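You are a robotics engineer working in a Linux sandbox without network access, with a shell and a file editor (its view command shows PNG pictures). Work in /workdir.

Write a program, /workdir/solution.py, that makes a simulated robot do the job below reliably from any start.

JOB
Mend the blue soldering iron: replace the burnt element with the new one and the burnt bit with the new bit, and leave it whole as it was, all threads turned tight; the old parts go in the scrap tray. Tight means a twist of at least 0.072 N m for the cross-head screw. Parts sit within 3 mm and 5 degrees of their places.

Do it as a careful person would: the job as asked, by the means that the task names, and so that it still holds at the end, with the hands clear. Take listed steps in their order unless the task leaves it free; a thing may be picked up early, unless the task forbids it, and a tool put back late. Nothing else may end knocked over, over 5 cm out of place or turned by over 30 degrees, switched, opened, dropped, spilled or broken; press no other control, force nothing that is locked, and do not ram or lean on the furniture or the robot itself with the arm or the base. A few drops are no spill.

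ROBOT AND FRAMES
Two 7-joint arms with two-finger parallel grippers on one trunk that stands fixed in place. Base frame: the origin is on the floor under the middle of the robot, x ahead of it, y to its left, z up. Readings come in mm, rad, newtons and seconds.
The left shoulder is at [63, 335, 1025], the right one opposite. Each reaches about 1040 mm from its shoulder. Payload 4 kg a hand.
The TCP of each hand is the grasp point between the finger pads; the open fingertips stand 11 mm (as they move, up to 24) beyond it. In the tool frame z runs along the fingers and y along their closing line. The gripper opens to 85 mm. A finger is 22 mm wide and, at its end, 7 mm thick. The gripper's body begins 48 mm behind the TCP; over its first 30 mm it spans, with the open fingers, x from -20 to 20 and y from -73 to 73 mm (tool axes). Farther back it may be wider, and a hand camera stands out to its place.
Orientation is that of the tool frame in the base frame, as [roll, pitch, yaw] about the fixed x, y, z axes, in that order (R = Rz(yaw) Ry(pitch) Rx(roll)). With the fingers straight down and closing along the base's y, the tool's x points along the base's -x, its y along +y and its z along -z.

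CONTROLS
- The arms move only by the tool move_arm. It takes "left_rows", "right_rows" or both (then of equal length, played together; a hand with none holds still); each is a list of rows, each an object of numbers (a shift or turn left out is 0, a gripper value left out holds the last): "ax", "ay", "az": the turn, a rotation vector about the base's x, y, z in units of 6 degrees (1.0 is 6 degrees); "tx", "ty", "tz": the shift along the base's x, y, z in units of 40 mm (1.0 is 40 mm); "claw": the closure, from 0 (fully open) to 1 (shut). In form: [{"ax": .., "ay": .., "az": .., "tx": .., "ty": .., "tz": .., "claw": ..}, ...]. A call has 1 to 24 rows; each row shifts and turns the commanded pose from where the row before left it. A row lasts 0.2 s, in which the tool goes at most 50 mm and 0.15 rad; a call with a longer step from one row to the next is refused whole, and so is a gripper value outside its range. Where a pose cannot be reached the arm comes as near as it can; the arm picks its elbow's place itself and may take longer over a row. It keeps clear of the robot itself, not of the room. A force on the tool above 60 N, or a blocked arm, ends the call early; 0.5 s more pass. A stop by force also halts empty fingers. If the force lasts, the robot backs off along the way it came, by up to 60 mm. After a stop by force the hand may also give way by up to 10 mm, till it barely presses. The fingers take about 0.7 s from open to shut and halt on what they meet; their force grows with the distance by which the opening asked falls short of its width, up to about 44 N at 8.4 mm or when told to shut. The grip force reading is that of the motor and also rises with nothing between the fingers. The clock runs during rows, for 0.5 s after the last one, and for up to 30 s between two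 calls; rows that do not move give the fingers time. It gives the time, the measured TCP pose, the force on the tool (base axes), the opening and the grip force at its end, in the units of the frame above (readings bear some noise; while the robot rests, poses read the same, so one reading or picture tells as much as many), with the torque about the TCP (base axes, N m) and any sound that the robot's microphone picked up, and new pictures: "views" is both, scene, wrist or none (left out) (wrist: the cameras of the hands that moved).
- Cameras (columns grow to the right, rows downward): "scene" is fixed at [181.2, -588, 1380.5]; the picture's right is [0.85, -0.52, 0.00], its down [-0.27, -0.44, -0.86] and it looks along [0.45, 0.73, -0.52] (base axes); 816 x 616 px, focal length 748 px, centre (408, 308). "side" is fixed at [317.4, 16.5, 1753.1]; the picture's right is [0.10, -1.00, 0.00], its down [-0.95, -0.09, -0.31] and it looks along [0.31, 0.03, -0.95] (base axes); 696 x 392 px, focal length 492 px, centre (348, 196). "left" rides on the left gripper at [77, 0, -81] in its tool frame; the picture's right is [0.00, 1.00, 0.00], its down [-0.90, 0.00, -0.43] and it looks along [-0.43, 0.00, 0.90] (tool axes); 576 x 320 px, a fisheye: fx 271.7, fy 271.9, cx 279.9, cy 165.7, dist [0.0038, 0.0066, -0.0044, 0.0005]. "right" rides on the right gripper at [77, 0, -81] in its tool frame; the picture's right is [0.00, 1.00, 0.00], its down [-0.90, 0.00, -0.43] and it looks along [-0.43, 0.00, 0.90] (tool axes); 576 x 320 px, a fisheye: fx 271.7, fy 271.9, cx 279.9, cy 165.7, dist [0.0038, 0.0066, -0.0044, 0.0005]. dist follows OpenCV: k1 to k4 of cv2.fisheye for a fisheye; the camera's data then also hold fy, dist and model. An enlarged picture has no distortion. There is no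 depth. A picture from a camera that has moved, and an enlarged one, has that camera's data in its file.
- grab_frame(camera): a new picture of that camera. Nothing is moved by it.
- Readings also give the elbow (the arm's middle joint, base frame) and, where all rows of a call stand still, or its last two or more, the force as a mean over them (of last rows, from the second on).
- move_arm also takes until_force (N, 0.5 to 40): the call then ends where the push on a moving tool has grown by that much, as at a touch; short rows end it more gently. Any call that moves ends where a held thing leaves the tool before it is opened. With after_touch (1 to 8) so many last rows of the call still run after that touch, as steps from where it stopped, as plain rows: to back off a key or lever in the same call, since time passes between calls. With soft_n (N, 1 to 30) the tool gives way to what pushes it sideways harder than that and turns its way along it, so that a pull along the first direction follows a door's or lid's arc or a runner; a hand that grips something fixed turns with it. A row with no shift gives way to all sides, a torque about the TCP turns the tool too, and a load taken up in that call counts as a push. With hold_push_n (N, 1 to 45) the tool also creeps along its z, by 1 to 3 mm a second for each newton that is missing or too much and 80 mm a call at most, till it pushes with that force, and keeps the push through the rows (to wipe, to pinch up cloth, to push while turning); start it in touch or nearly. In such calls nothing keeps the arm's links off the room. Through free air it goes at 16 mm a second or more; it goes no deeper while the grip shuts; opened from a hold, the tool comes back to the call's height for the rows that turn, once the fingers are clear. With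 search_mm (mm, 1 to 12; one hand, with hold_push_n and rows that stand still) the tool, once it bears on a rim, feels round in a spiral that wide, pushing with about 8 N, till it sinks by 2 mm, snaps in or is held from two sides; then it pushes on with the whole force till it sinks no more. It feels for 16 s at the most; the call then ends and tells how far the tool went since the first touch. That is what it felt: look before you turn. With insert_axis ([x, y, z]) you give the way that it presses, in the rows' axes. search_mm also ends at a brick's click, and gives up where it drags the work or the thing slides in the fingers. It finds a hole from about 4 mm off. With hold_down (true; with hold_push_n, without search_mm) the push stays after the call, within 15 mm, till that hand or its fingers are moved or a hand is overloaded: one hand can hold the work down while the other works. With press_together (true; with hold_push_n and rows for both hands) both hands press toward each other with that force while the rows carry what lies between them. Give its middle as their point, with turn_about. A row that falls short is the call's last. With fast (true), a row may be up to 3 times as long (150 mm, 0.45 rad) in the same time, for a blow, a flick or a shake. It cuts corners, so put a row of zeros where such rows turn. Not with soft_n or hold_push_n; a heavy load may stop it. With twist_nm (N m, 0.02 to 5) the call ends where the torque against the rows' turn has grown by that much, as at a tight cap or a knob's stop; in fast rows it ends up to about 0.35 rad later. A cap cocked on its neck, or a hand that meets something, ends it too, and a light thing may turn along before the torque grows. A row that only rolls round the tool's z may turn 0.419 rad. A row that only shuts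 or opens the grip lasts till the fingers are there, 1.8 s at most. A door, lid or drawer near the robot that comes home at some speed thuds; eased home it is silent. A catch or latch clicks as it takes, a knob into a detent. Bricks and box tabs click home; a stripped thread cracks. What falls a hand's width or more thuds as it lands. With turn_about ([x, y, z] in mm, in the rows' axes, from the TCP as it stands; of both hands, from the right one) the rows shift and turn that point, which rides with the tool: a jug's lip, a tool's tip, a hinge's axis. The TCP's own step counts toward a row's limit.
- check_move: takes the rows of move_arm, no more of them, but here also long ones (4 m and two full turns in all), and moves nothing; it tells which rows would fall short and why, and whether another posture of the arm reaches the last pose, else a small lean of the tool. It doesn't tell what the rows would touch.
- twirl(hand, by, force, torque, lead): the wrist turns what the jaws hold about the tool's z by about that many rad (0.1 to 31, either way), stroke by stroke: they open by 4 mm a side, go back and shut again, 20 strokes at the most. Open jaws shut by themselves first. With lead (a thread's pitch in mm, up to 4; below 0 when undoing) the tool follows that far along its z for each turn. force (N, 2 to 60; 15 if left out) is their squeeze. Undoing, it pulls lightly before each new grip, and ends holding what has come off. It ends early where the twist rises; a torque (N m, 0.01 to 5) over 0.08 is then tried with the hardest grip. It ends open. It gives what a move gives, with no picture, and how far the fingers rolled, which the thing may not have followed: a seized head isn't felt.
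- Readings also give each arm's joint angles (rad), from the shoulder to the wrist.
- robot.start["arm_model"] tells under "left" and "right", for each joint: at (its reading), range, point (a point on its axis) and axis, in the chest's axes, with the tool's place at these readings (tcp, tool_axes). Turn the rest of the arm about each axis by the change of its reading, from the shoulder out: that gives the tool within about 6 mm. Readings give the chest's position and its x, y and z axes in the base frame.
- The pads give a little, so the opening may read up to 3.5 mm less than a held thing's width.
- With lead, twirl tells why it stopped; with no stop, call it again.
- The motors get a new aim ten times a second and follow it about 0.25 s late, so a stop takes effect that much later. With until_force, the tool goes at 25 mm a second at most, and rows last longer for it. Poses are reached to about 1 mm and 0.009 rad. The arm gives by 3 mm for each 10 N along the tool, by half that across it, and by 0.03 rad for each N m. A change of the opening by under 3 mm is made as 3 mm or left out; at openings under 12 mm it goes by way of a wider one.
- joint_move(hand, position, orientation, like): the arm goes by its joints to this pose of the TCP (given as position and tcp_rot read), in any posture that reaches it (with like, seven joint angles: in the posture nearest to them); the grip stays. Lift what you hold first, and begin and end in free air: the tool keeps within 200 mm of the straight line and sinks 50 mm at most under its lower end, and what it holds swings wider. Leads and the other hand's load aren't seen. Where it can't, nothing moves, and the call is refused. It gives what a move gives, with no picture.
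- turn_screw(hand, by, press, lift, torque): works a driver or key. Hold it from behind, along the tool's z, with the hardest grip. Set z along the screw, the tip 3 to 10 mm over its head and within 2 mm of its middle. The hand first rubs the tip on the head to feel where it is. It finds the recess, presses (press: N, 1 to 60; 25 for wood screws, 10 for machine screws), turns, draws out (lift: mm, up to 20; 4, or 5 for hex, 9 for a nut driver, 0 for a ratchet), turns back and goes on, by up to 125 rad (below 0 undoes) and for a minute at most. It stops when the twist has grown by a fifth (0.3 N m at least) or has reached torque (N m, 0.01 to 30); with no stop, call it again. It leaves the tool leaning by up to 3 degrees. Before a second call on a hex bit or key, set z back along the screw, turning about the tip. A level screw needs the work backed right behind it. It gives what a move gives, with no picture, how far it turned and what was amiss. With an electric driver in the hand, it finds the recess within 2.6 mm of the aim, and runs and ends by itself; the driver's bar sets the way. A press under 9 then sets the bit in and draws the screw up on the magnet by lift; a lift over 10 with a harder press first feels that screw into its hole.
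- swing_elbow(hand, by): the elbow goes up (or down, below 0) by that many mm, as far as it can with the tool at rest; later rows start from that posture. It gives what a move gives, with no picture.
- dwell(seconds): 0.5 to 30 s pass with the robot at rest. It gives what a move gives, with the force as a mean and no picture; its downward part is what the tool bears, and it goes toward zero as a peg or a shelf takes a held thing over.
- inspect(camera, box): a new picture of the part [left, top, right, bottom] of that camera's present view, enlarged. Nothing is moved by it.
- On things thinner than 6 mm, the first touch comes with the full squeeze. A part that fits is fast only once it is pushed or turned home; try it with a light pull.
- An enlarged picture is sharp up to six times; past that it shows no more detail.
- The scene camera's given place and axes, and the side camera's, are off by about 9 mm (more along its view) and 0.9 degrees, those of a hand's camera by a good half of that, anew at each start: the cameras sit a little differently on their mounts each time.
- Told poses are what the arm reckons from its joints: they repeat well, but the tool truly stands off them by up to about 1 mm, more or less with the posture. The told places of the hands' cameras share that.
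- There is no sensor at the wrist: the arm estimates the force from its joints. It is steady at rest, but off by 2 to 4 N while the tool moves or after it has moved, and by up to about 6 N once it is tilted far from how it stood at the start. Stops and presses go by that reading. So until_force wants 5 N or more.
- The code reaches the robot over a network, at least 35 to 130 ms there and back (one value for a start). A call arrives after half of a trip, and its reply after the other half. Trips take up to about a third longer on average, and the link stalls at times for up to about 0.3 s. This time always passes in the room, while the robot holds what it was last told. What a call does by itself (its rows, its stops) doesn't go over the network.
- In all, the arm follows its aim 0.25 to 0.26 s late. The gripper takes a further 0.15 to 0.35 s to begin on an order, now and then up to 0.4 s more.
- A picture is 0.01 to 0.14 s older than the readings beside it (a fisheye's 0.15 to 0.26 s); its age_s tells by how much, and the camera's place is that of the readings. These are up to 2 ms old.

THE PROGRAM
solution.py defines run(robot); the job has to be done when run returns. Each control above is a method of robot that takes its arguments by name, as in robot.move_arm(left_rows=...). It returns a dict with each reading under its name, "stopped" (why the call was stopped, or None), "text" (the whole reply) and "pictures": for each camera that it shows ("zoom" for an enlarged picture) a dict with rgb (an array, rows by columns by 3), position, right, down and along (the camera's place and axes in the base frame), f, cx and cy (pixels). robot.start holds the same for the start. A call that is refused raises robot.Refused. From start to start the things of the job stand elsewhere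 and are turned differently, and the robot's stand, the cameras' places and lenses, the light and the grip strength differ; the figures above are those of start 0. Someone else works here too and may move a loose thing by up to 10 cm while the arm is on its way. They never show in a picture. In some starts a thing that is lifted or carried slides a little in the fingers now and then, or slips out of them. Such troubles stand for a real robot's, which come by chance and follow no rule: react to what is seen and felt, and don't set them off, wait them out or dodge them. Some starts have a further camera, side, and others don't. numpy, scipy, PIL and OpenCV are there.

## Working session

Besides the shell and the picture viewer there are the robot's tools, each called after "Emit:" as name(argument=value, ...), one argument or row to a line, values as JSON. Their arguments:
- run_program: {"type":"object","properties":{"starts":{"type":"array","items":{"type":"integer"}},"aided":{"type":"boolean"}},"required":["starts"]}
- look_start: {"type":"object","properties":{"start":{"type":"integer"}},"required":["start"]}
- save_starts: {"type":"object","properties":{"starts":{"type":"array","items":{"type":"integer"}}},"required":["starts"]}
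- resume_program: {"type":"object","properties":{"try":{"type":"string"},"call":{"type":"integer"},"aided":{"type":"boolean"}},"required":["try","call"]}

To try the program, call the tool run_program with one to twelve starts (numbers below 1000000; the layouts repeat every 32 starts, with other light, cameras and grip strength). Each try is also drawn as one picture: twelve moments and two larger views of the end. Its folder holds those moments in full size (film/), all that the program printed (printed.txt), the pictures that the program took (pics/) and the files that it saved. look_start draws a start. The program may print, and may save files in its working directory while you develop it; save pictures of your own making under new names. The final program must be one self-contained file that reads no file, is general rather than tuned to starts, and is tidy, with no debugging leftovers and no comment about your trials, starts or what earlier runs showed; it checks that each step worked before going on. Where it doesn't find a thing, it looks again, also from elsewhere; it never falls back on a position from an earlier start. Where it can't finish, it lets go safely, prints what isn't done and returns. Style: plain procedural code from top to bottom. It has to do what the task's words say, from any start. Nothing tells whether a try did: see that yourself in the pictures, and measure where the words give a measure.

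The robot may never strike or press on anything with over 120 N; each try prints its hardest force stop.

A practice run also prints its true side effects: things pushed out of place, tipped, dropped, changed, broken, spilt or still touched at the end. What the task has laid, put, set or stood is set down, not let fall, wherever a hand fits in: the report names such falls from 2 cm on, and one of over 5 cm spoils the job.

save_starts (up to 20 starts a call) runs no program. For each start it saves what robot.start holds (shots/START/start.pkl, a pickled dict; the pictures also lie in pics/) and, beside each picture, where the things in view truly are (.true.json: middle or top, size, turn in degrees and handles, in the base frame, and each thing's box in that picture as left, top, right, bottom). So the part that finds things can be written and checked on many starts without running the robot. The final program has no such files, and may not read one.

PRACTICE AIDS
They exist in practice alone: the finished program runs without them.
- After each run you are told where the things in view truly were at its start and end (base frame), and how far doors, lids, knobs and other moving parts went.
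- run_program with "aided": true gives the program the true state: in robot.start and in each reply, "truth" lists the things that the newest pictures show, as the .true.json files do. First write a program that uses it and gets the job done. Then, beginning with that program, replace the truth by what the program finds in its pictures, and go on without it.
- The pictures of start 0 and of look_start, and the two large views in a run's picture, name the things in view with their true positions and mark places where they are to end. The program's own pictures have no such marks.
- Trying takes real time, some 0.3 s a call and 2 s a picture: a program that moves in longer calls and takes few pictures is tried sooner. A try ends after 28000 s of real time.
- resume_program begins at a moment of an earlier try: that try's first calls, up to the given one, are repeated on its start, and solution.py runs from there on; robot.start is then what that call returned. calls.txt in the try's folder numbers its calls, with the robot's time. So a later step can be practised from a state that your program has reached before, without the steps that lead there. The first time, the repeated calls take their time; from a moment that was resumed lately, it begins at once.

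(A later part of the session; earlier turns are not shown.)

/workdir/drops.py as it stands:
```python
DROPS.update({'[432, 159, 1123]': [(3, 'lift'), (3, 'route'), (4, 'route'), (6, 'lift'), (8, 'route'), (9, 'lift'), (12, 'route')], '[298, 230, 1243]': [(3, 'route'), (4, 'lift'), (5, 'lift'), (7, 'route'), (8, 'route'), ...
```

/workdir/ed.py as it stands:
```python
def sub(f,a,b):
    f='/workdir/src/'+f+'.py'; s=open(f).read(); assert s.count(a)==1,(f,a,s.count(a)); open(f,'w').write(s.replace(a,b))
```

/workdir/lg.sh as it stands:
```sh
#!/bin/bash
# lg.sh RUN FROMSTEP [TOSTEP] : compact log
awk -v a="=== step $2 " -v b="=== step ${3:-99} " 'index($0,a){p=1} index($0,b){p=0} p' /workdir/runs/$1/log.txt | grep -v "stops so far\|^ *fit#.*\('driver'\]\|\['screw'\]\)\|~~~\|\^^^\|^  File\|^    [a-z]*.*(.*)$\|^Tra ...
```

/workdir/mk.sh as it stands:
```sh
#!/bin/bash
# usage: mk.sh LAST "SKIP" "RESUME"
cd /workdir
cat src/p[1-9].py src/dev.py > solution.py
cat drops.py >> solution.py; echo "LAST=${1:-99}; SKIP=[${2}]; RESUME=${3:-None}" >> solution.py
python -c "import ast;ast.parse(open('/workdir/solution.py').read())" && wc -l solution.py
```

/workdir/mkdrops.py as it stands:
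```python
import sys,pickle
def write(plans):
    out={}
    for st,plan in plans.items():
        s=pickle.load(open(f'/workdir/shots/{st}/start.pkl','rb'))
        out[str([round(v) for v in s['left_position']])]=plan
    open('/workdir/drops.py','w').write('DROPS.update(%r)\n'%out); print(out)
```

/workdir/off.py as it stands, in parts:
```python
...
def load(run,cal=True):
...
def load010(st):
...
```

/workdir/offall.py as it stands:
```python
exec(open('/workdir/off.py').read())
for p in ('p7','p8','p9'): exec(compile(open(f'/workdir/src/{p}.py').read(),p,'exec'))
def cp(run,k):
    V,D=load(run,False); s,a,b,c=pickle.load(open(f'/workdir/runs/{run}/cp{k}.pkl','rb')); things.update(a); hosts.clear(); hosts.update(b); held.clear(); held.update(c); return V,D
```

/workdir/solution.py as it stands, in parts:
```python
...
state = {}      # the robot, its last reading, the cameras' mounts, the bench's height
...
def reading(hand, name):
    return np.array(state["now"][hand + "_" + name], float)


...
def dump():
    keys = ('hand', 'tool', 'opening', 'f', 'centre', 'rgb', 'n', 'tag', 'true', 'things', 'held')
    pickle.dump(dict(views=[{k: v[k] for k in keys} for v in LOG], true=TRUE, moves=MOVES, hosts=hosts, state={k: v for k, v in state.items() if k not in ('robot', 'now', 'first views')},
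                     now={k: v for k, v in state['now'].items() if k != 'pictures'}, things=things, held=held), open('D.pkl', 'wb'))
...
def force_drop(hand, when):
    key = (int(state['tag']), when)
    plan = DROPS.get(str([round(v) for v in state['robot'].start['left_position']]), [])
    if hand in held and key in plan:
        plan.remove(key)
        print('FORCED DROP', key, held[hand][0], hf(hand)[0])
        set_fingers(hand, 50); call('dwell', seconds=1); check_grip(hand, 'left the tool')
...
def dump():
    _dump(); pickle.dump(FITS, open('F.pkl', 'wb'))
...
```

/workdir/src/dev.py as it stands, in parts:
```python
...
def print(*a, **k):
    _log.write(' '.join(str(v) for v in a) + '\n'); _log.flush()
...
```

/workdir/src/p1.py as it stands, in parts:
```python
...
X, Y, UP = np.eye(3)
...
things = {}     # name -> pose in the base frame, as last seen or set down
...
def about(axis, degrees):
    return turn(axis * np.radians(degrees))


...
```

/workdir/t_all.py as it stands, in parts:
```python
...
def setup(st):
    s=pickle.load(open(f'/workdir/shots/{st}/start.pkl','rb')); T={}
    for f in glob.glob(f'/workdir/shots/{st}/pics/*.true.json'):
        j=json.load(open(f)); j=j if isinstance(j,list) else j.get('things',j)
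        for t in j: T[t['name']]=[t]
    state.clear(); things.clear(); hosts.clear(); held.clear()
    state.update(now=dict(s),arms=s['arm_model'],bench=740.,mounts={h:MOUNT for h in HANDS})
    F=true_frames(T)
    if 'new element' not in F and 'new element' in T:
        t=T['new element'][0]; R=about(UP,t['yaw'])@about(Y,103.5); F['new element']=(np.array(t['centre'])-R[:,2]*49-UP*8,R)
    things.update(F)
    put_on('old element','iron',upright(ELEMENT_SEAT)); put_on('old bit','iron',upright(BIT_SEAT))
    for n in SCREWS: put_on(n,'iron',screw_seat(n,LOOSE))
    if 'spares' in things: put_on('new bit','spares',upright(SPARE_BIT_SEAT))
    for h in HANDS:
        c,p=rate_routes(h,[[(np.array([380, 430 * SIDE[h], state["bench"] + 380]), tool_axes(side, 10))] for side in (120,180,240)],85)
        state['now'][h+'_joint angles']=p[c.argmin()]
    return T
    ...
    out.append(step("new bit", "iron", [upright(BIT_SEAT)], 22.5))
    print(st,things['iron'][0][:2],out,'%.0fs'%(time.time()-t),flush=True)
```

```bash
cd /workdir && cat > t_all2.py <<'E'
__name__='x'; exec(open('/workdir/t_all.py').read())
seen={}
for r in sorted(glob.glob('/workdir/runs/0[12]*/D.pkl')):
    try:
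        D=pickle.load(open(r,'rb'))
        T=D['true'] if isinstance(D,dict) else None
    except Exception as e: continue
    if not T: continue
    st=r.split('start')[1].split('/')[0]
    if 'screw block' in T: seen[st]={k:(T[k][0]['centre'][:2],T[k][0]['yaw']) for k in ('screw block','spares block','cross screwdriver','iron scrap') if k in T}
for st in (1,5,8,17,20,27):
    V,T=load010(st); seen[str(st)]={k:(T[k][0]['centre'][:2],T[k][0]['yaw']) for k in ('screw block','spares block','cross screwdriver','iron scrap') if k in T}
for k,v in seen.items(): print(k,list(v.values()))
E
python t_all2.py
```

```text
Traceback (most recent call last):
  File "/workdir/t_all2.py", line 10, in <module>
    if 'screw block' in T: seen[st]={k:(T[k][0]['centre'][:2],T[k][0]['yaw']) for k in ('screw block','spares block','cross screwdriver','iron scrap') if k in T}
                                        ~~~~~~~^^^^^^^^^^
KeyError: 'centre'
```

```bash
cd /workdir && sed -i "s/if 'screw block' in T: seen/if 'screw block' in T and 'centre' in T['screw block'][0]: seen/" t_all2.py && python t_all2.py
```

```text
Traceback (most recent call last):
  File "/workdir/t_all2.py", line 10, in <module>
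    if 'screw block' in T and 'centre' in T['screw block'][0]: seen[st]={k:(T[k][0]['centre'][:2],T[k][0]['yaw']) for k in ('screw block','spares block','cross screwdriver','iron scrap') if k in T}
                                                                            ~~~~~~~^^^^^^^^^^
KeyError: 'centre'
```

```bash
cd /workdir && sed -i "s/(T\[k\]\[0\]\['centre'\]\[:2\],T\[k\]\[0\]\['yaw'\])/((T[k][0].get('centre') or T[k][0]['top'])[:2],T[k][0]['yaw'])/g; s/ and 'centre' in T\['screw block'\]\[0\]//" t_all2.py && python t_all2.py
```

```text
0 [([726.0, -1.0], -124.0), ([654.0, 320.0], -89.0), ([489.0, -124.0], 104.0), ([582.0, -103.0], -72.0)]
1 [([699.0, -34.0], -110.0), ([594.0, 413.0], -55.0), ([470.0, -156.0], 91.0), ([585.0, -230.0], -90.0)]
20 [([716.0, -168.0], -91.0), ([525.0, 94.0], -51.0), ([460.0, -138.0], 106.0), ([703.0, -364.0], -92.0)]
7 [([763.0, -86.0], -106.0), ([550.0, 297.0], -117.0), ([490.0, -147.0], 92.0), ([652.0, -319.0], -98.0)]
2 [([737.0, -174.0], -88.0), ([626.0, 281.0], -119.0), ([513.0, -214.0], 99.0), ([694.0, -387.0], -102.0)]
3 [([715.0, -122.0], -70.0), ([678.0, 341.0], -83.0), ([535.0, -123.0], 64.0), ([731.0, -316.0], -80.0)]
5 [([625.0, -197.0], -81.0), ([552.0, 196.0], -70.0), ([493.0, -269.0], 53.0), ([712.0, -379.0], -88.0)]
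17 [([681.0, -189.0], -90.0), ([601.0, 157.0], -125.0), ([495.0, -258.0], 108.0), ([679.0, -379.0], -79.0)]
27 [([746.0, 106.0], -74.0), ([629.0, 385.0], -118.0), ([492.0, -87.0], 79.0), ([664.0, -231.0], -121.0)]
6 [([640.0, -68.0], -82.0), ([750.0, 301.0], -107.0), ([540.0, -85.0], 84.0), ([779.0, -275.0], -76.0)]
8 [([681.0, -67.0], -52.0), ([629.0, 297.0], -124.0), ([551.0, -133.0], 88.0), ([704.0, -324.0], -117.0)]
```

```bash
cd /workdir && python - <<'E'
s=open('t_all.py').read()
s=s.replace("    things.update(F)\n","""    dice=np.random.default_rng(st); I=F['iron'][0]
    F.setdefault('rack',(np.array([dice.uniform(630,770),I[1]-dice.uniform(130,200),740]),about(UP,dice.uniform(-125,-50))))
    F.setdefault('spares',(np.array([dice.uniform(525,750),I[1]+dice.uniform(180,290),740]),about(UP,dice.uniform(-125,-50))))
    things.update(F)
""")
s=s.replace("print(st,things['iron'][0][:2],","print(st,things['iron'][0][:2],things['rack'][0][:2].round(),")
open('t_all.py','w').write(s)
E
(OMP_NUM_THREADS=1 timeout 575 python t_all.py $(seq 0 2 31) > tmp/a0.txt 2>&1 &  OMP_NUM_THREADS=1 timeout 575 python t_all.py $(seq 1 2 31) > tmp/a1.txt 2>&1; wait); cat tmp/a0.txt tmp/a1.txt | sort -n | tr -d "',"
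```

```text
0 [625. 120.] [719. -29.] [3.0r n/a 3.8l 3.7r 3.7l 1.3l 1.9r 3.8l 3.7r 3.8l 1.8l] 33s
1 [575. 120.] [702. -77.] [3.1r n/a 3.8l 3.4r 3.6l 1.3l 3.0l 3.6l 3.4r 3.9r 1.8l] 30s
2 [625.  20.] [ 667. -131.] [3.0r drv 1.1 3.6r 3.4r 3.7l 1.4r 1.7r 3.7l 3.4r 3.7r 1.8l] 33s
3 [675.  70.] [642. -77.] [3.2r drv 1.2 3.6r 3.5r 3.8l 1.5r 1.4l 3.8l 3.5r 3.6r 1.8l] 34s
4 [675.  70.] [762. -96.] [3.6r n/a 3.6r 3.5r 3.8l 1.8r 1.9l 3.8l 3.6r 3.6r 1.8l] 31s
5 [625. -30.] [ 625. -197.] [3.2r drv 1.2 3.9r 3.5r 3.7l 1.6r 1.5r 3.6l 3.4r 3.9l 1.7l] 33s
6 [675. 120.] [705. -34.] [3.5r drv 1.2 3.8r 3.8r 3.9l 1.6r 1.6l 3.9l 3.8r 3.9r 1.7l] 32s
7 [625.  70.] [ 718. -123.] [3.1r n/a 3.6r 3.7r 3.7l 1.4r 1.8l 3.7l 3.6r 4.0r 1.8l] 31s
8 [675.  70.] [ 676. -129.] [3.0r n/a 3.9r 3.8r 3.8l 1.3r 1.4l 3.8l 3.8r 3.9r 1.8l] 32s
9 [575.  70.] [752. -80.] [3.0r n/a 3.7r 3.3r 3.6l 1.4r 1.7r 3.6l 3.5r 3.7l 1.8l] 32s
10 [625.  20.] [ 764. -125.] [3.0r drv 1.2 3.6r 3.4r 3.6l 1.4r 1.9l 3.6l 3.4r 3.7r 1.8l] 32s
11 [575.  20.] [ 648. -145.] [3.0r drv 1.2 3.9r 3.3r 3.6l 1.4r 1.4l 3.6l 3.6r 4.0r 1.7l] 32s
12 [625.  70.] [ 665. -126.] [3.1r n/a 3.9r 3.7r 3.7l 1.4r 1.7r 3.7l 3.7r 3.9r 1.7l] 31s
13 [575. 120.] [751. -70.] [3.1r n/a 3.7r 3.6r 3.6l 1.5r 1.4l 3.5l 3.6r 3.7r 1.7l] 31s
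14 [575. 120.] [746. -35.] [2.9r n/a 3.9l 3.6r 3.4l 1.3r 1.8l 3.4l 3.6r 4.0l 1.7l] 30s
15 [625.  20.] [ 727. -167.] [3.6r n/a 3.7l 3.7r 3.6l 1.8r 1.7r 3.7l 3.6r 3.9l 1.8l] 31s
16 [575. 120.] [709. -40.] [3.0r n/a 3.8l 3.5r 3.6l 1.4l 3.0l 3.7l 3.4r 3.8l 1.7l] 27s
17 [575. -30.] [ 748. -171.] [3.5r n/a 3.7r 3.3r 3.6l 1.7r 1.7l 3.6l 3.6r 3.7l 1.7l] 30s
18 [575.  20.] [ 686. -160.] [3.1r n/a 3.7l 3.6r 3.6l 1.4r 2.7l 3.6l 3.6r 3.8l 1.7l] 27s
19 [575.  20.] [ 689. -175.] [3.0r drv 1.2 4.0r 3.6r 3.6l 2.0r 1.8r 3.6l 3.6r 3.7l 1.7l] 32s
20 [625. -30.] [ 669. -192.] [3.1r n/a 4.0r 3.8r 3.7l 1.5r 1.8r 3.6l 3.7r 4.0l 1.8l] 30s
21 [625. -30.] [ 739. -202.] [3.2r n/a 3.9l 3.7r 3.6l 1.4r 1.7r 3.6l 3.7r 3.9l 1.8l] 29s
22 [575. 120.] [681. -24.] [3.1r drv 1.2 3.6r 3.4r 3.7l 1.5r 1.5r 3.7l 3.3r 3.7r 1.7l] 31s
23 [625.  70.] [ 727. -105.] [3.1r drv 1.2 3.7l 3.6r 3.7l 1.4r 1.8r 3.7l 3.7r 3.8l 1.8l] 30s
24 [675. 120.] [676. -38.] [3.2r n/a 3.8r 3.6r 3.9l 1.4r 1.4l 3.8l 3.5r 3.9r 1.7l] 30s
25 [625. -30.] [ 653. -160.] [3.0r drv 1.1 3.7r 3.5r 3.7l 1.3r 2.9l 3.7l 3.4r 4.1l 1.8l] 28s
26 [575. -30.] [ 699. -176.] [3.0r drv 1.3 3.7l 3.7r 3.6l 1.4r 1.5l 3.6l 3.7r 3.8l 1.8r] 31s
27 [625. 170.] [728.  18.] [2.9r drv 1.1 3.8l 3.5r 3.7l 1.3r 1.7r 3.7l 3.4r 3.9l 1.8l] 32s
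28 [625.  20.] [ 749. -172.] [3.1r n/a 3.6r 3.4r 3.7l 1.4r 1.6l 3.7l 3.6r 3.8r 1.7l] 32s
29 [575.  70.] [667. -90.] [3.0r drv 1.2 3.7r 3.3r 3.6l 1.4r 1.7r 3.6l 3.4r 3.8l 1.7l] 32s
30 [625.  70.] [663. -90.] [3.1r drv 1.1 3.7r 3.5r 3.7l 1.8r 1.9l 3.7l 3.6r 3.7r 1.8l] 34s
31 [575.  70.] [756. -65.] [3.0r n/a 3.7r 3.3r 3.6l 1.4r 1.4l 3.6l 3.4r 3.7r 1.7l] 32s
```

```bash
cd /workdir && python - <<'E'
from ed import sub
sub('dev','''    if not r: print('  JOINT STEP FAILED', hand, reading(hand, 'joint angles'), angles)
''','''    if not r: print('  JOINT STEP FAILED', hand, reading(hand, 'joint angles'), angles)
    force_drop(hand, 'way')
''')
sub('dev',"    key = (int(state['tag']), when)\n","    if state['tag'] == 'survey': return\n    key = (int(state['tag']), when)\n")
sub('dev',"for n in ('take', 'lay_in_the_open', 'deliver',","for n in ('take', 'lay_in_the_open', 'set_in_the_open', 'deliver',")
sub('dev',"pickle.dump(({k: v for k, v in state.items() if k not in ('robot', 'now', 'first views')}, things, hosts, held), open('cp%d.pkl' % k, 'wb'))\n    except","pickle.dump(({k: v for k, v in state.items() if k not in ('robot', 'now', 'first views')}, things, hosts, held), open('cpend.pkl', 'wb'))\n    except")
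from mkdrops import write
write({11:[(1,'way'),(3,'way'),(5,'lift'),(7,'way'),(9,'way'),(12,'way')],30:[(2,'way'),(4,'way'),(6,'way'),(8,'way'),(10,'route'),(12,'lift')]})
E
./mk.sh 99 && python -c "
import solution"
```

```text
{'[422, 183, 1123]': [(1, 'way'), (3, 'way'), (5, 'lift'), (7, 'way'), (9, 'way'), (12, 'way')], '[353, 130, 1214]': [(2, 'way'), (4, 'way'), (6, 'way'), (8, 'way'), (10, 'route'), (12, 'lift')]}
1727 solution.py
```

Emit:
run_program(
  starts=[38,48,11,30],
  aided=true,
)

```text
start 38: the program ran to its end; ended at 2208 s after 1149 calls; force stops 0; side effects: none; picture: runs/030_start38/film.png
truly, at the start (base frame, mm): new element middle [612.0, 214.0, 789.0], turned 41.0 degrees; new bit middle [737.0, 257.0, 777.0], turned -107.0 degrees; cross-head screw middle [686.0, 101.0, 882.0], turned -90.0 degrees; cross-head screw middle [686.0, 139.0, 882.0], turned -90.0 degrees; cross-head screw middle [653.0, 120.0, 882.0], turned -90.0 degrees; burnt element middle [675.0, 120.0, 918.0], turned -90.0 degrees; burnt bit middle [675.0, 120.0, 977.0], turned -90.0 degrees; iron scrap top [778.0, -277.0, 744.0], turned -76.0 degrees; cross screwdriver middle [541.0, -86.0, 755.0], turned 84.0 degrees
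truly, at the end (base frame, mm): new element middle [675.0, 120.0, 918.0], turned 90.0 degrees; new bit middle [675.0, 120.0, 977.0], turned -118.0 degrees; cross-head screw middle [686.0, 101.0, 882.0], turned 9.0 degrees; cross-head screw middle [686.0, 139.0, 882.0], turned -92.0 degrees; cross-head screw middle [653.0, 120.0, 882.0], turned -156.0 degrees; burnt element middle [783.0, -292.0, 764.0], turned -117.0 degrees; burnt bit middle [771.0, -248.0, 748.0], turned 104.0 degrees; iron scrap top [779.0, -278.0, 744.0], turned -76.0 degrees

start 48: the program ran to its end; ended at 2379 s after 1206 calls; force stops 0; side effects: none; picture: runs/030_start48/film.png
truly, at the start (base frame, mm): new element middle [433.0, 223.0, 760.0], turned 81.0 degrees; new bit middle [522.0, 296.0, 777.0], turned -74.0 degrees; cross-head screw middle [586.0, 101.0, 882.0], turned -90.0 degrees; cross-head screw middle [586.0, 139.0, 882.0], turned -90.0 degrees; cross-head screw middle [553.0, 120.0, 882.0], turned -90.0 degrees; burnt element middle [575.0, 120.0, 918.0], turned -90.0 degrees; burnt bit middle [575.0, 120.0, 977.0], turned -90.0 degrees; iron scrap top [642.0, -285.0, 744.0], turned -107.0 degrees; cross screwdriver middle [461.0, -32.0, 755.0], turned 94.0 degrees; spares block middle [510.0, 339.0, 751.0], turned -74.0 degrees; screw block middle [536.0, -80.0, 751.0], turned -95.0 degrees
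truly, at the end (base frame, mm): new element middle [575.0, 120.0, 918.0], turned 90.0 degrees; new bit middle [575.0, 120.0, 977.0], turned -89.0 degrees; cross-head screw middle [586.0, 101.0, 882.0], turned -59.0 degrees; cross-head screw middle [586.0, 139.0, 882.0], turned -29.0 degrees; cross-head screw middle [553.0, 120.0, 882.0], turned -108.0 degrees; burnt element middle [641.0, -300.0, 764.0], turned -147.0 degrees; burnt bit middle [653.0, -256.0, 748.0], turned -107.0 degrees; iron scrap top [642.0, -285.0, 744.0], turned -107.0 degrees; spares block middle [510.0, 339.0, 751.0], turned -74.0 degrees

start 11: the program ran to its end; ended at 1787 s after 769 calls; force stops 0; side effects: big screw on the floor; picture: runs/030_start11/film.png
truly, at the start (base frame, mm): new element middle [475.0, 339.0, 789.0], turned 179.0 degrees; new bit middle [555.0, 137.0, 777.0], turned -97.0 degrees; cross-head screw middle [586.0, 1.0, 882.0], turned -90.0 degrees; cross-head screw middle [586.0, 39.0, 882.0], turned -90.0 degrees; cross-head screw middle [553.0, 20.0, 882.0], turned -90.0 degrees; burnt element middle [575.0, 20.0, 918.0], turned -90.0 degrees; burnt bit middle [575.0, 20.0, 977.0], turned -90.0 degrees; iron scrap top [608.0, -371.0, 744.0], turned -96.0 degrees; cross screwdriver middle [455.0, -132.0, 755.0], turned 79.0 degrees; spares block middle [561.0, 182.0, 751.0], turned -97.0 degrees
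truly, at the end (base frame, mm): new element middle [475.0, 339.0, 789.0], turned 179.0 degrees; new bit middle [555.0, 137.0, 777.0], turned -97.0 degrees; cross-head screw middle [586.0, 1.0, 887.0], turned 89.0 degrees; cross-head screw middle [586.0, 39.0, 887.0], turned 65.0 degrees; cross-head screw middle [-784.0, -601.0, 4.0], turned 152.0 degrees; burnt element middle [575.0, 20.0, 918.0], turned -90.0 degrees; burnt bit middle [609.0, -402.0, 748.0], turned -97.0 degrees; iron scrap top [609.0, -371.0, 744.0], turned -96.0 degrees; scrap tray middle [609.0, -371.0, 752.0], turned -96.0 degrees

start 30: the program ran to its end; ended at 1819 s after 887 calls; force stops 0; side effects: none; picture: runs/030_start30/film.png
truly, at the start (base frame, mm): new element middle [561.0, 94.0, 789.0], turned 141.0 degrees; new bit middle [687.0, 287.0, 777.0], turned -108.0 degrees; cross-head screw middle [636.0, 89.0, 882.0], turned -90.0 degrees; cross-head screw middle [603.0, 70.0, 882.0], turned -90.0 degrees; burnt element middle [625.0, 70.0, 918.0], turned -90.0 degrees; burnt bit middle [625.0, 70.0, 977.0], turned -90.0 degrees; iron scrap top [679.0, -315.0, 744.0], turned -80.0 degrees; cross screwdriver middle [499.0, -156.0, 755.0], turned 87.0 degrees
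truly, at the end (base frame, mm): new element middle [625.0, 70.0, 918.0], turned 149.0 degrees; new bit middle [687.0, 287.0, 777.0], turned -108.0 degrees; cross-head screw middle [639.0, -126.0, 750.0], turned 45.0 degrees; cross-head screw middle [610.0, -85.0, 749.0], turned 173.0 degrees; cross-head screw middle [480.0, 217.0, 744.0], turned 4.0 degrees; burnt element middle [698.0, -295.0, 764.0], turned 138.0 degrees; burnt bit middle [683.0, -344.0, 748.0], turned -81.0 degrees; iron scrap top [681.0, -315.0, 744.0], turned -80.0 degrees
```

```bash
cd /workdir; grep "=== \|Trouble\|GAVE\|HUNTED\|FORCED" runs/030_start38/log.txt runs/030_start48/log.txt | cut -c1-150; W=190 ./lg.sh 030_start38 11 | grep -v "fit#" | head -120; cat runs/030_start38/printed.txt | head
```

```text
runs/030_start38/log.txt:=== step 0 finding the things call 0 t 0.0 real 0
runs/030_start38/log.txt:=== step 1 scrapping the burnt bit call 34 t 75.3 real 127
runs/030_start38/log.txt:=== step 2 undoing the screws call 55 t 144.9 real 196
runs/030_start38/log.txt:=== step 3 taking out the first screw call 437 t 888.9 real 1159
runs/030_start38/log.txt:=== step 4 taking out the second screw call 484 t 978.4 real 1271
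runs/030_start38/log.txt:=== step 5 taking out the third screw call 518 t 1042.2 real 1351
runs/030_start38/log.txt:=== step 6 scrapping the burnt element call 552 t 1106.2 real 1431
runs/030_start38/log.txt:=== step 7 fitting the new element call 578 t 1164.9 real 1501
runs/030_start38/log.txt:=== step 8 putting in the third screw call 610 t 1225.1 real 1563
runs/030_start38/log.txt:=== step 9 putting in the second screw call 666 t 1309.4 real 1679
runs/030_start38/log.txt:=== step 10 putting in the first screw call 712 t 1384.3 real 1792
runs/030_start38/log.txt:=== step 11 tightening the screws call 752 t 1441.3 real 1873
runs/030_start38/log.txt:=== step 12 fitting the new bit call 1117 t 2162.7 real 2804
runs/030_start38/log.txt:=== END call 1142 t 2207.8 real 2856
runs/030_start48/log.txt:=== step 0 finding the things call 0 t 0.0 real 0
runs/030_start48/log.txt:=== step 1 scrapping the burnt bit call 34 t 76.9 real 166
runs/030_start48/log.txt:=== step 2 undoing the screws call 57 t 147.3 real 235
runs/030_start48/log.txt:=== step 3 taking out the first screw call 449 t 929.6 real 1247
runs/030_start48/log.txt:=== step 4 taking out the second screw call 482 t 995.2 real 1327
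runs/030_start48/log.txt:=== step 5 taking out the third screw call 506 t 1035.4 real 1378
runs/030_start48/log.txt:=== step 6 scrapping the burnt element call 535 t 1089.2 real 1447
runs/030_start48/log.txt:=== step 7 fitting the new element call 588 t 1192.2 real 1563
runs/030_start48/log.txt:=== step 8 putting in the third screw call 618 t 1242.2 real 1616
runs/030_start48/log.txt:=== step 9 putting in the second screw call 644 t 1284.4 real 1666
runs/030_start48/log.txt:=== step 10 putting in the first screw call 671 t 1327.3 real 1718
runs/030_start48/log.txt:=== step 11 tightening the screws call 707 t 1397.5 real 1800
runs/030_start48/log.txt:Trouble in tightening the screws: the second screw or the driver's tip is not seen
runs/030_start48/log.txt:=== step 12 fitting the new bit call 1154 t 2311.0 real 2964
runs/030_start48/log.txt:=== END call 1194 t 2378.7 real 3048
=== step 11 tightening the screws call 752 t 1441.3 real 1873
>take (driver) c 752 t 1441.3
 choose_grip -> (0.46,right,(90,86,(0,0,13))) 
 search driver (<[ 528.1 -187.6 757.1] z[ 0.11 0.99 -0.04]>,0.66)
 confirm (right,driver,0) -> True 
 grip_and_lift -> True w 27.2 F [-0.6 1. -1.6]
take -> right 
>pass_driver (right) c 760 t 1454.2
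>drive (first screw,-1) c 774 t 1486.3
 take_stations -> lean 2.5
 watch -> 4.70 tip [ -1.28 0.16 163.92] grip [-0.65 -0.21 2.92]
 watch -> 4.70 tip [ 0.15 0.16 163.62] grip [-0.23 -0.21 2.62]
 watch -> 4.60 tip [ 0.15 0.93 163.62] grip [-0.23 0.09 2.62]
 watch -> 4.60 tip [ 0.3 0.93 163.59] grip [-0.43 0.09 2.6 ]
 spun tip-head [-0.59 -0.21 -3.28] F [-0.9 0.3 3.9] M [0.01 0.13 0.12]
 stroke -> False t 1551.0 TRUE [653.0, 120.0, 886.0] [877.0, 896.0] tilt 0 yaw 59.0
 watch -> 4.20 tip [ -0.38 0.93 162.31] grip [-0.75 0.09 1.31]
 spun tip-head [-0.35 -0.55 -2.29] F [-0.9 -0.5 5. ] M [0.01 0.21 0.07]
 stroke -> False t 1566.4 TRUE [653.0, 120.0, 886.0] [876.0, 895.0] tilt 0 yaw 149.0
 watch -> 3.50 tip [ -1.04 0.93 163. ] grip [-1.05 0.09 2. ]
 spun tip-head [-0.81 -0.47 -2.74] F [-1.1 -1.7 5.8] M [0.31 0.15 0.08]
 stroke -> False t 1583.2 TRUE [653.0, 120.0, 885.0] [876.0, 895.0] tilt 0 yaw -121.0
 watch -> 2.90 tip [ -1.83 0.93 163.28] grip [-1.36 0.09 2.28]
 spun tip-head [ 0.8 -0.15 -3.22] F [-2.5 -0.6 5.1] M [ 0.29 -0.15 -0.01]
 stroke -> False t 1599.3 TRUE [653.0, 120.0, 885.0] [875.0, 894.0] tilt 0 yaw -32.0
 watch -> 2.50 tip [ -1.62 0.93 162.9 ] grip [-1.27 0.09 1.91]
 spun tip-head [-0.33 -0.53 -2.9 ] F [-1.4 0.4 4.7] M [-0.14 0.03 0. ]
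 stroke -> False t 1615.9 TRUE [653.0, 120.0, 884.0] [874.0, 893.0] tilt 0 yaw 58.0
 watch -> 1.80 tip [ -1.64 0.93 162.83] grip [-1.16 0.09 1.83]
 spun tip-head [ 1.4 0.64 -2.9 ] F [0.1 0.5 5.6] M [-0.06 0.18 -0.04]
 stroke -> False t 1632.1 TRUE [653.0, 120.0, 883.0] [874.0, 893.0] tilt 0 yaw 147.0
 watch -> 1.10 tip [ -0.66 0.93 162.66] grip [-1.07 0.09 1.66]
 spun tip-head [ 0.15 -0.23 -3.11] F [-2.7 -0.1 4.8] M [-0.06 -0.06 0.04]
 stroke -> False t 1648.8 TRUE [653.0, 120.0, 883.0] [873.0, 892.0] tilt 0 yaw -34.0
 watch -> 0.70 tip [ -0.97 0.93 161.94] grip [-1.39 0.09 0.95]
 spun tip-head [-0.9 -0.93 -2.87] F [-1.1 -0.7 5.7] M [0.14 0.09 0.12]
 stroke -> False t 1665.0 TRUE [653.0, 120.0, 882.0] [873.0, 892.0] tilt 0 yaw 55.0
 watch -> 0.10 tip [ -1.38 0.93 162.33] grip [-1.55 0.09 1.34]
 STOP 865 move_arm stopped in row 17 (left hand): the torque grew by the amount asked
 spun tip-head [-0.66 -0.12 -2.92] F [-0.5 0.4 -1. ] M [ 0.06 -0.02 0.07]
 stroke -> True t 1678.6 TRUE [653.0, 120.0, 882.0] [872.0, 891.0] tilt 0 yaw -156.0
 watch -> -0.20 tip [ -1.32 0.93 161.9 ] grip [-1.41 0.09 0.9 ]
 STOP 872 move_arm stopped in row 8 (left hand): the torque grew by the amount asked
 spun tip-head [ 0.32 -0.55 -2.35] F [ 1.1 -0.1 -0.1] M [-0.03 0.02 0.01]
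 stroke -> True t 1686.9 TRUE [653.0, 120.0, 882.0] [872.0, 891.0] tilt 0 yaw -156.0
 watch -> -0.20 tip [ -0.38 0.93 162.35] grip [-1.11 0.09 1.35]
drive -> True 
>drive (second screw,-1) c 876 t 1690.0
 take_stations -> lean 5.0
 watch -> 4.60 tip [ -0.56 0.93 162.39] grip [-1.83 0.09 1.4 ]
 watch -> 4.50 tip [ -1.03 0.93 162.56] grip [-2.18 0.09 1.57]
 watch -> 4.40 tip [ -1.03 0.01 162.57] grip [-2.18 -0.33 1.57]
 watch -> 4.51 tip [ -0.16 0.01 162.61] grip [-1.64 -0.33 1.62]
 spun tip-head [ 0.09 -1.45 -3.22] F [ 0.7 -1. 5.3] M [0.19 0.11 0.05]
 stroke -> False t 1732.1 TRUE [686.0, 101.0, 886.0] [877.0, 896.0] tilt 0 yaw -137.0
 watch -> 3.90 tip [ 0.03 0.01 162.75] grip [-1.48 -0.33 1.75]
 spun tip-head [-0.1 -0.81 -3.36] F [-0.3 1.4 5. ] M [-0.07 0.18 0.13]
 stroke -> False t 1749.0 TRUE [686.0, 101.0, 886.0] [876.0, 895.0] tilt 0 yaw -48.0
 watch -> 3.50 tip [ 0.43 0.01 162.31] grip [-0.94 -0.33 1.32]
 spun tip-head [ 1.84 -1.1 -3.25] F [ 1.2 -1.3 2.3] M [-0.07 0.08 0.04]
 stroke -> False t 1764.3 TRUE [686.0, 101.0, 885.0] [876.0, 895.0] tilt 0 yaw 42.0
 watch -> 2.90 tip [ 1.58 0.01 161.87] grip [-0.41 -0.33 0.88]
 spun tip-head [ 0.39 -0.88 -2.99] F [ 0.3 -0.3 3.5] M [-0.23 0.02 0.02]
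 stroke -> False t 1781.1 TRUE [686.0, 101.0, 884.0] [875.0, 894.0] tilt 0 yaw 131.0
 watch -> 2.20 tip [ 1.78 0.01 162.7 ] grip [-0.41 -0.33 1.72]
 spun tip-head [ 1.28 -1.03 -3.8 ] F [-2.2 -0.1 4.1] M [-0.1 -0.2 -0.04]
 stroke -> False t 1798.8 TRUE [686.0, 101.0, 884.0] [874.0, 893.0] tilt 0 yaw -140.0
 watch -> 1.50 tip [ 2.19 0.01 161.94] grip [-0.4 -0.33 0.96]
 spun tip-head [ 0.09 -1.01 -2.95] F [-0.8 -1.3 5. ] M [0.21 0.07 0.02]
 stroke -> False t 1815.1 TRUE [686.0, 101.0, 883.0] [874.0, 893.0] tilt 0 yaw -51.0
 watch -> 0.90 tip [ 1.7 0.01 162.14] grip [-0.37 -0.33 1.15]
 spun tip-head [ 1.54 -1.06 -3.24] F [-0.6 -1.6 5.5] M [ 0.04 -0.05 0.05]
 stroke -> False t 1832.4 TRUE [686.0, 101.0, 883.0] [873.0, 892.0] tilt 0 yaw 39.0
 watch -> 0.30 tip [ 2.29 0.01 161.68] grip [-0.66 -0.33 0.71]
 spun tip-head [-0.57 -1.72 -2.73] F [-2.5 -0.2 5. ] M [-0.05 -0.06 -0.06]
 stroke -> False t 1850.2 TRUE [686.0, 101.0, 882.0] [873.0, 892.0] tilt 0 yaw 129.0
 watch -> 4.50 tip [ 1.44 0.01 162.26] grip [-0.7 -0.33 1.28]
 STOP 964 move_arm stopped in row 16 (left hand): the torque grew by the amount asked
 spun tip-head [ 0.16 0.67 -7.7 ] F [-0.9 0.8 -1.4] M [-0.19 -0.09 0.13]
 stroke -> True t 1864.8 TRUE [686.0, 101.0, 882.0] [872.0, 891.0] tilt 0 yaw 21.0
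 watch -> -0.29 tip [ 2.89 0. 161.52] grip [-0.58 -0.33 0.56]
 STOP 971 move_arm stopped in row 7 (left hand): the torque grew by the amount asked
 spun tip-head [ 0.54 -1.05 -2.37] F [-0.5 -1. -0.7] M [ 0.17 -0.14 -0.05]
 stroke -> True t 1872.5 TRUE [686.0, 101.0, 882.0] [872.0, 891.0] tilt 0 yaw 15.0
 watch -> 4.50 tip [ 3.88 0. 162.48] grip [-0.73 -0.33 1.55]
 STOP 980 move_arm stopped in row 9 (left hand): the torque grew by the amount asked
 spun tip-head [ 0.82 -0.09 -8.27] F [ 1.3 0.3 -1.5] M [-0.17 0.11 -0.03]
 stroke -> True t 1882.5 TRUE [686.0, 101.0, 882.0] [872.0, 891.0] tilt 0 yaw 9.0
 watch -> -0.20 tip [ 4.07 0. 161.8 ] grip [-0.61 -0.33 0.87]
drive -> True 
>drive (third screw,-1) c 984 t 1885.7
 take_stations -> lean 5.0
 watch -> 5.10 tip [ 1.62 0. 161.65] grip [-1.45 -0.33 0.68]
 watch -> 5.20 tip [ 3.13 0. 160.11] grip [-1.16 -0.33 -0.83]
 watch -> 5.10 tip [ 3.12 -0.71 160.11] grip [-1.16 -0.5 -0.83]
 watch -> 5.20 tip [ 3.4 -0.71 159.89] grip [-0.92 -0.5 -1.05]
 spun tip-head [ 1.04 0.01 -3.23] F [-0.5 -0.5 3. ] M [-0.17 0.15 -0.07]
 stroke -> False t 1938.8 TRUE [686.0, 139.0, 886.0] [877.0, 896.0] tilt 0 yaw 119.0
 watch -> 4.50 tip [ 3.51 -0.71 159.99] grip [-0.8 -0.5 -0.95]
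 spun tip-head [ 0.36 -0.46 -3.51] F [-0.2 1.1 5. ] M [-0.35 -0.02 0.21]
 stroke -> False t 1955.7 TRUE [686.0, 139.0, 886.0] [876.0, 895.0] tilt 0 yaw -152.0
 watch -> 3.79 tip [ 3.27 -0.72 159.58] grip [-0.7 -0.5 -1.37]
 spun tip-head [-0.14 -0.61 -3.2 ] F [-2.5 -0.8 3.3] M [ 0.03 -0.02 -0.06]
 stroke -> False t 1972.6 TRUE [686.0, 139.0, 885.0] [876.0, 895.0] tilt 0 yaw -61.0
 watch -> 3.19 tip [ 2.35 -0.72 159.78] grip [-0.93 -0.5 -1.18]
 spun tip-head [-0.21 -0.45 -3.19] F [-1.2 -0.1 5.1] M [0.02 0.06 0.12]
 stroke -> False t 1989.0 TRUE [686.0, 139.0, 884.0] [875.0, 894.0] tilt 0 yaw 28.0
 watch -> 2.30 tip [ 1.56 -0.72 159.9 ] grip [-1.1 -0.5 -1.08]
 spun tip-head [ 1.1 0.05 -3.13] F [-1.1 0.3 4.5] M [-0.11 0.07 -0.01]
 stroke -> False t 2005.2 TRUE [686.0, 139.0, 884.0] [874.0, 893.0] tilt 0 yaw 119.0
 watch -> 2.30 tip [ 2.32 -0.72 159.18] grip [-0.89 -0.5 -1.79]
 spun tip-head [-0.36 -0.17 -3.12] F [-0.4 0.2 2.2] M [-0.17 0.02 0.03]
 stroke -> False t 2021.4 TRUE [686.0, 139.0, 883.0] [874.0, 893.0] tilt 0 yaw -152.0
 watch -> 1.20 tip [ 1.27 -0.72 159.81] grip [-1.08 -0.5 -1.17]
 spun tip-head [-1.19 -0.13 -3.62] F [-1.5 -2.5 4.3] M [0.34 0.05 0.07]
 stroke -> False t 2040.8 TRUE [686.0, 139.0, 883.0] [873.0, 892.0] tilt 0 yaw -61.0
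 watch -> 0.80 tip [ -0.06 -0.72 159.64] grip [-0.98 -0.5 -1.36]
 spun tip-head [ 0.66 -0.23 -3.54] F [-1.5 1.9 5.5] M [-0.43 -0.06 0.11]
 stroke -> False t 2056.2 TRUE [686.0, 139.0, 882.0] [873.0, 892.0] tilt 0 yaw 28.0
 watch -> 0.40 tip [ 0.9 -0.72 158.98] grip [-0.77 -0.5 -2.01]
```

View /workdir/runs/030_start38/film.png

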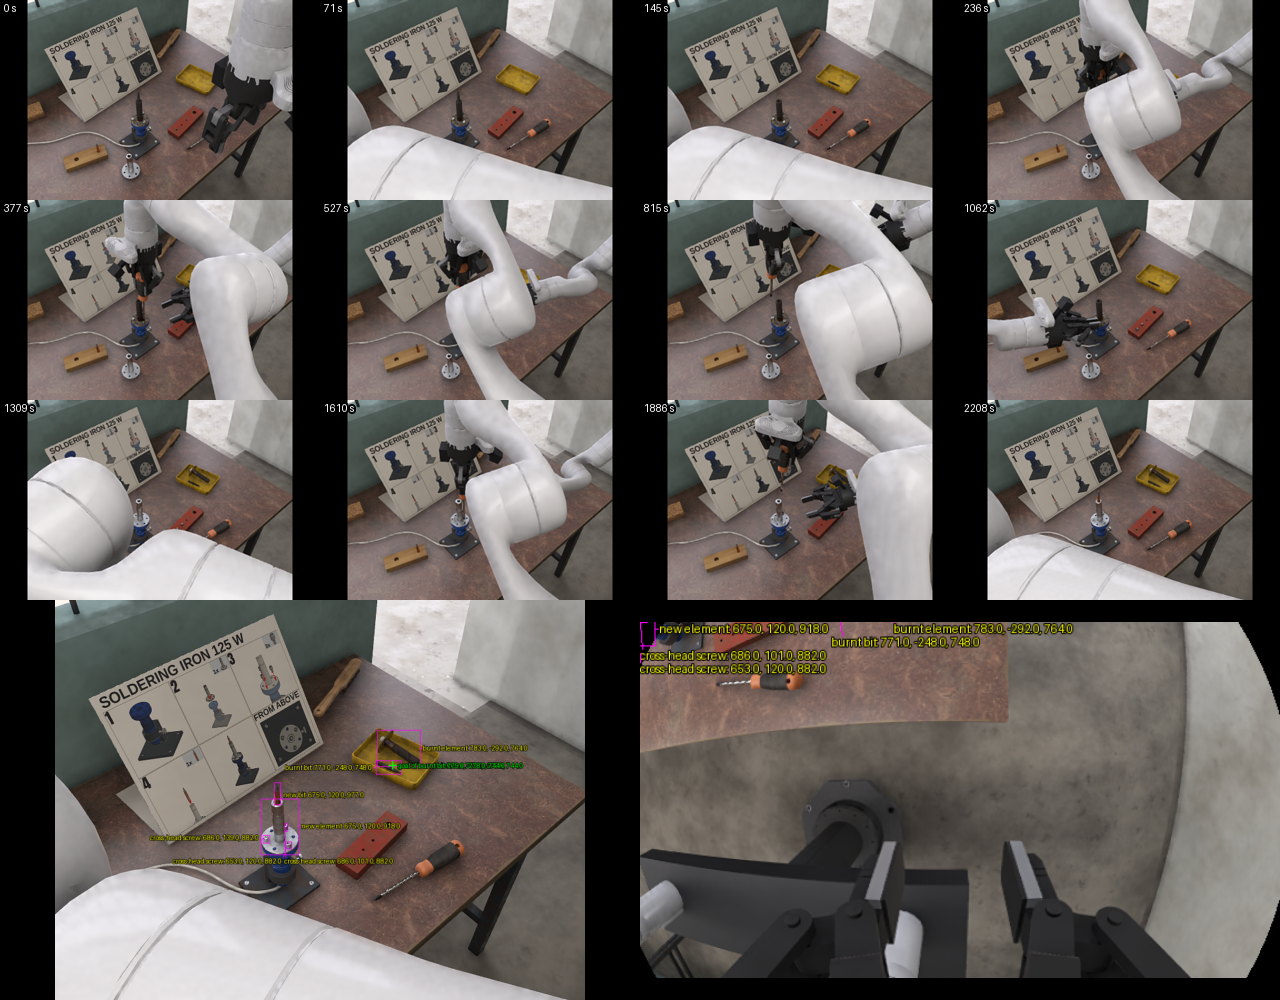

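```bash
cd /workdir && grep -h "TEXT" runs/030_start*/log.txt | sed 's/[0-9.-]\+/N/g' | sort | uniq -c | sort -rn | head; W=170 ./lg.sh 030_start38 12; echo; grep -n -B32 -A12 "Trouble in" runs/030_start48/log.txt | cut -c1-170
```

```text
      2    TEXT move_arm ['heard: thud']
      1    TEXT move_arm ['heard: thud, thud']
      1    TEXT dwell ['heard: thud, thud, thud']
=== step 12 fitting the new bit call 1117 t 2162.7 real 2804
>take (new bit,(<[675.5 120.4 944.4] z[-0. 0. 1.]>)) c 1117 t 2162.7
 choose_grip -> (2.08,left,(62,41,(0,0,18))) 
 fit#372 v [1121] ['spares', 'bit'] q 0.85 d [ 0.62 1.23 -0.46] [-0. 0. -0.23]
 search spares (<[750.3 299.9 738.8] z[ 0. -0. 1.]>,0.84)
 fit#373 v [1121] ['bit'] q 0.72 d [0.02 0.03 0.21] [-0.05 0.06 -0. ]
 confirm (left,new bit,0) -> True 
 grip_and_lift -> True w 8.0 F [-1.8 -1.7 -1.7]
take -> left 
>deliver c 1126 t 2184.0
 fit#374 v [1128] ['iron', 'element'] q 0.68 d [-0.59 -1.09 0.99] [ 0. -0. 0.03]
 confirm (left,iron,64.00) -> True 
 fit#375 v [1129] ['pivot', 'bit'] q 0.54 d [0.18 0.01 0.09] [-0.01 0. -0.02]
 fit#376 v [1129] ['pivot', 'bit'] q 0.51 d [ 0.3 0.04 -0.03] [-0.08 0.09 -0.14]
 lower_into -> True foot-goal [0.29 0.33 0.17] F [-1.1 -3.7 3.7] TRUE [675.0, 120.0, 977.0] [946.0, 1008.0] tilt 0 yaw -119.0
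 fit#377 v [1140] ['iron', 'element'] q 0.65 d [-0.33 0.46 -1.82] [-0. 0. 0.15]
 fit#378 v [1140] ['bit'] q 0.76 d [0.03 0.13 0.84] [-0.32 0.1 0. ]
confirm (left,new bit,64.00) -> True 
=== END call 1142 t 2207.8 real 2856

652-  spun tip-head [ 0.65  0.07 -3.59] F [ 1.2 -1.7  3.8] M [-0.01  0.09  0.06]
653- stroke  -> False t 1778.5 TRUE [586.0, 101.0, 883.0] [874.0, 893.0] tilt 0 yaw -141.0
654-  fit#311 v [902] ['screw'] q 0.27 d [-0.01  0.01 -0.  ] [ 0.01  0.02 -0.  ]
655-  fit#312 v [902] ['pivot', 'driver'] q 0.53 d [ 0.1  -0.   -0.11] [0.   0.08 0.  ]
656-  fit#313 v [902] ['pivot', 'driver'] q 0.53 d [ 0.09 -0.   -0.1 ] [0.   0.08 0.  ]
657-  fit#314 v [903] ['screw'] q 0.26 d [-0.01 -0.02 -0.  ] [0.07 0.04 0.  ]
658-  fit#315 v [903] ['pivot', 'driver'] q 0.53 d [ 0.04 -0.   -0.06] [ 0.   -0.01  0.  ]
659-  fit#316 v [903] ['pivot', 'driver'] q 0.52 d [ 0.02 -0.   -0.07] [ 0.   -0.01  0.  ]
660-  fit#317 v [904] ['screw'] q 0.25 d [-0.02 -0.01 -0.  ] [ 0.03  0.01 -0.  ]
661-  fit#318 v [904] ['pivot', 'driver'] q 0.53 d [ 0.05 -0.    0.02] [ 0.   -0.02  0.  ]
662-  fit#319 v [904] ['pivot', 'driver'] q 0.53 d [ 0.04 -0.01  0.01] [ 0.   -0.02  0.  ]
663-Traceback (most recent call last):
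664-  File "solution.py", line 1700, in g
665-    try: return step(*a)
666-                ~~~~^^^^
667-  File "solution.py", line 1439, in drive_all
668-    elif drive(waiting[0], way):
669-         ~~~~~^^^^^^^^^^^^^^^^^
670-  File "solution.py", line 1662, in drive
671-    return _drive(name, way)
672-  File "solution.py", line 1615, in g
673-    try: r = f(*a, **k)
674-             ~^^^^^^^^^
675-  File "solution.py", line 1408, in drive
676-    height = watch(name, iron_seen)
677-  File "solution.py", line 1615, in g
678-    try: r = f(*a, **k)
679-             ~^^^^^^^^^
680-  File "solution.py", line 1357, in watch
681-    raise Failed("the %s or the driver's tip is not seen" % name)
682-<run_path>.Failed: the second screw or the driver's tip is not seen
683-
684:Trouble in tightening the screws: the second screw or the driver's tip is not seen
685->pass_driver (left) c 904 t 1778.5
686- fit#320 v [918] ['pivot', 'driver'] q 0.44 d [-2.12  0.01  0.2 ] [ 0.24 -1.3   0.01]
687- fit#321 v [918] ['pivot', 'driver'] q 0.48 d [2.67 0.08 5.19] [ 0.33 -4.57  0.03]
688- fit#322 v [920] ['driver'] q 0.66 d [-0.48  1.   -2.25] [ 0.23 -0.1   0.  ]
689->deliver  c 931 t 1850.4
690- fit#323 v [934] ['pivot', 'driver'] q 0.68 d [0.49 0.38 0.63] [ 0.01 -0.96  0.17]
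691- fit#324 v [934] ['pivot', 'driver'] q 0.61 d [-2.12  0.3   4.93] [ 0.01 -5.46  0.02]
692-   STOP 936 move_arm stopped in row 11 (right hand): TOUCH
693->take (driver) c 939 t 1873.1
694- choose_grip  -> (0.26,right,(90,86,(0,0,13))) 
695-  fit#325 v [942] ['driver'] q 0.57 d [0.41 1.28 0.93] [-0.14  2.57  0.07]
696-  search driver (<[ 461.8 -135.6  757. ] z[-0.04  1.   -0.04]>,0.65)
```

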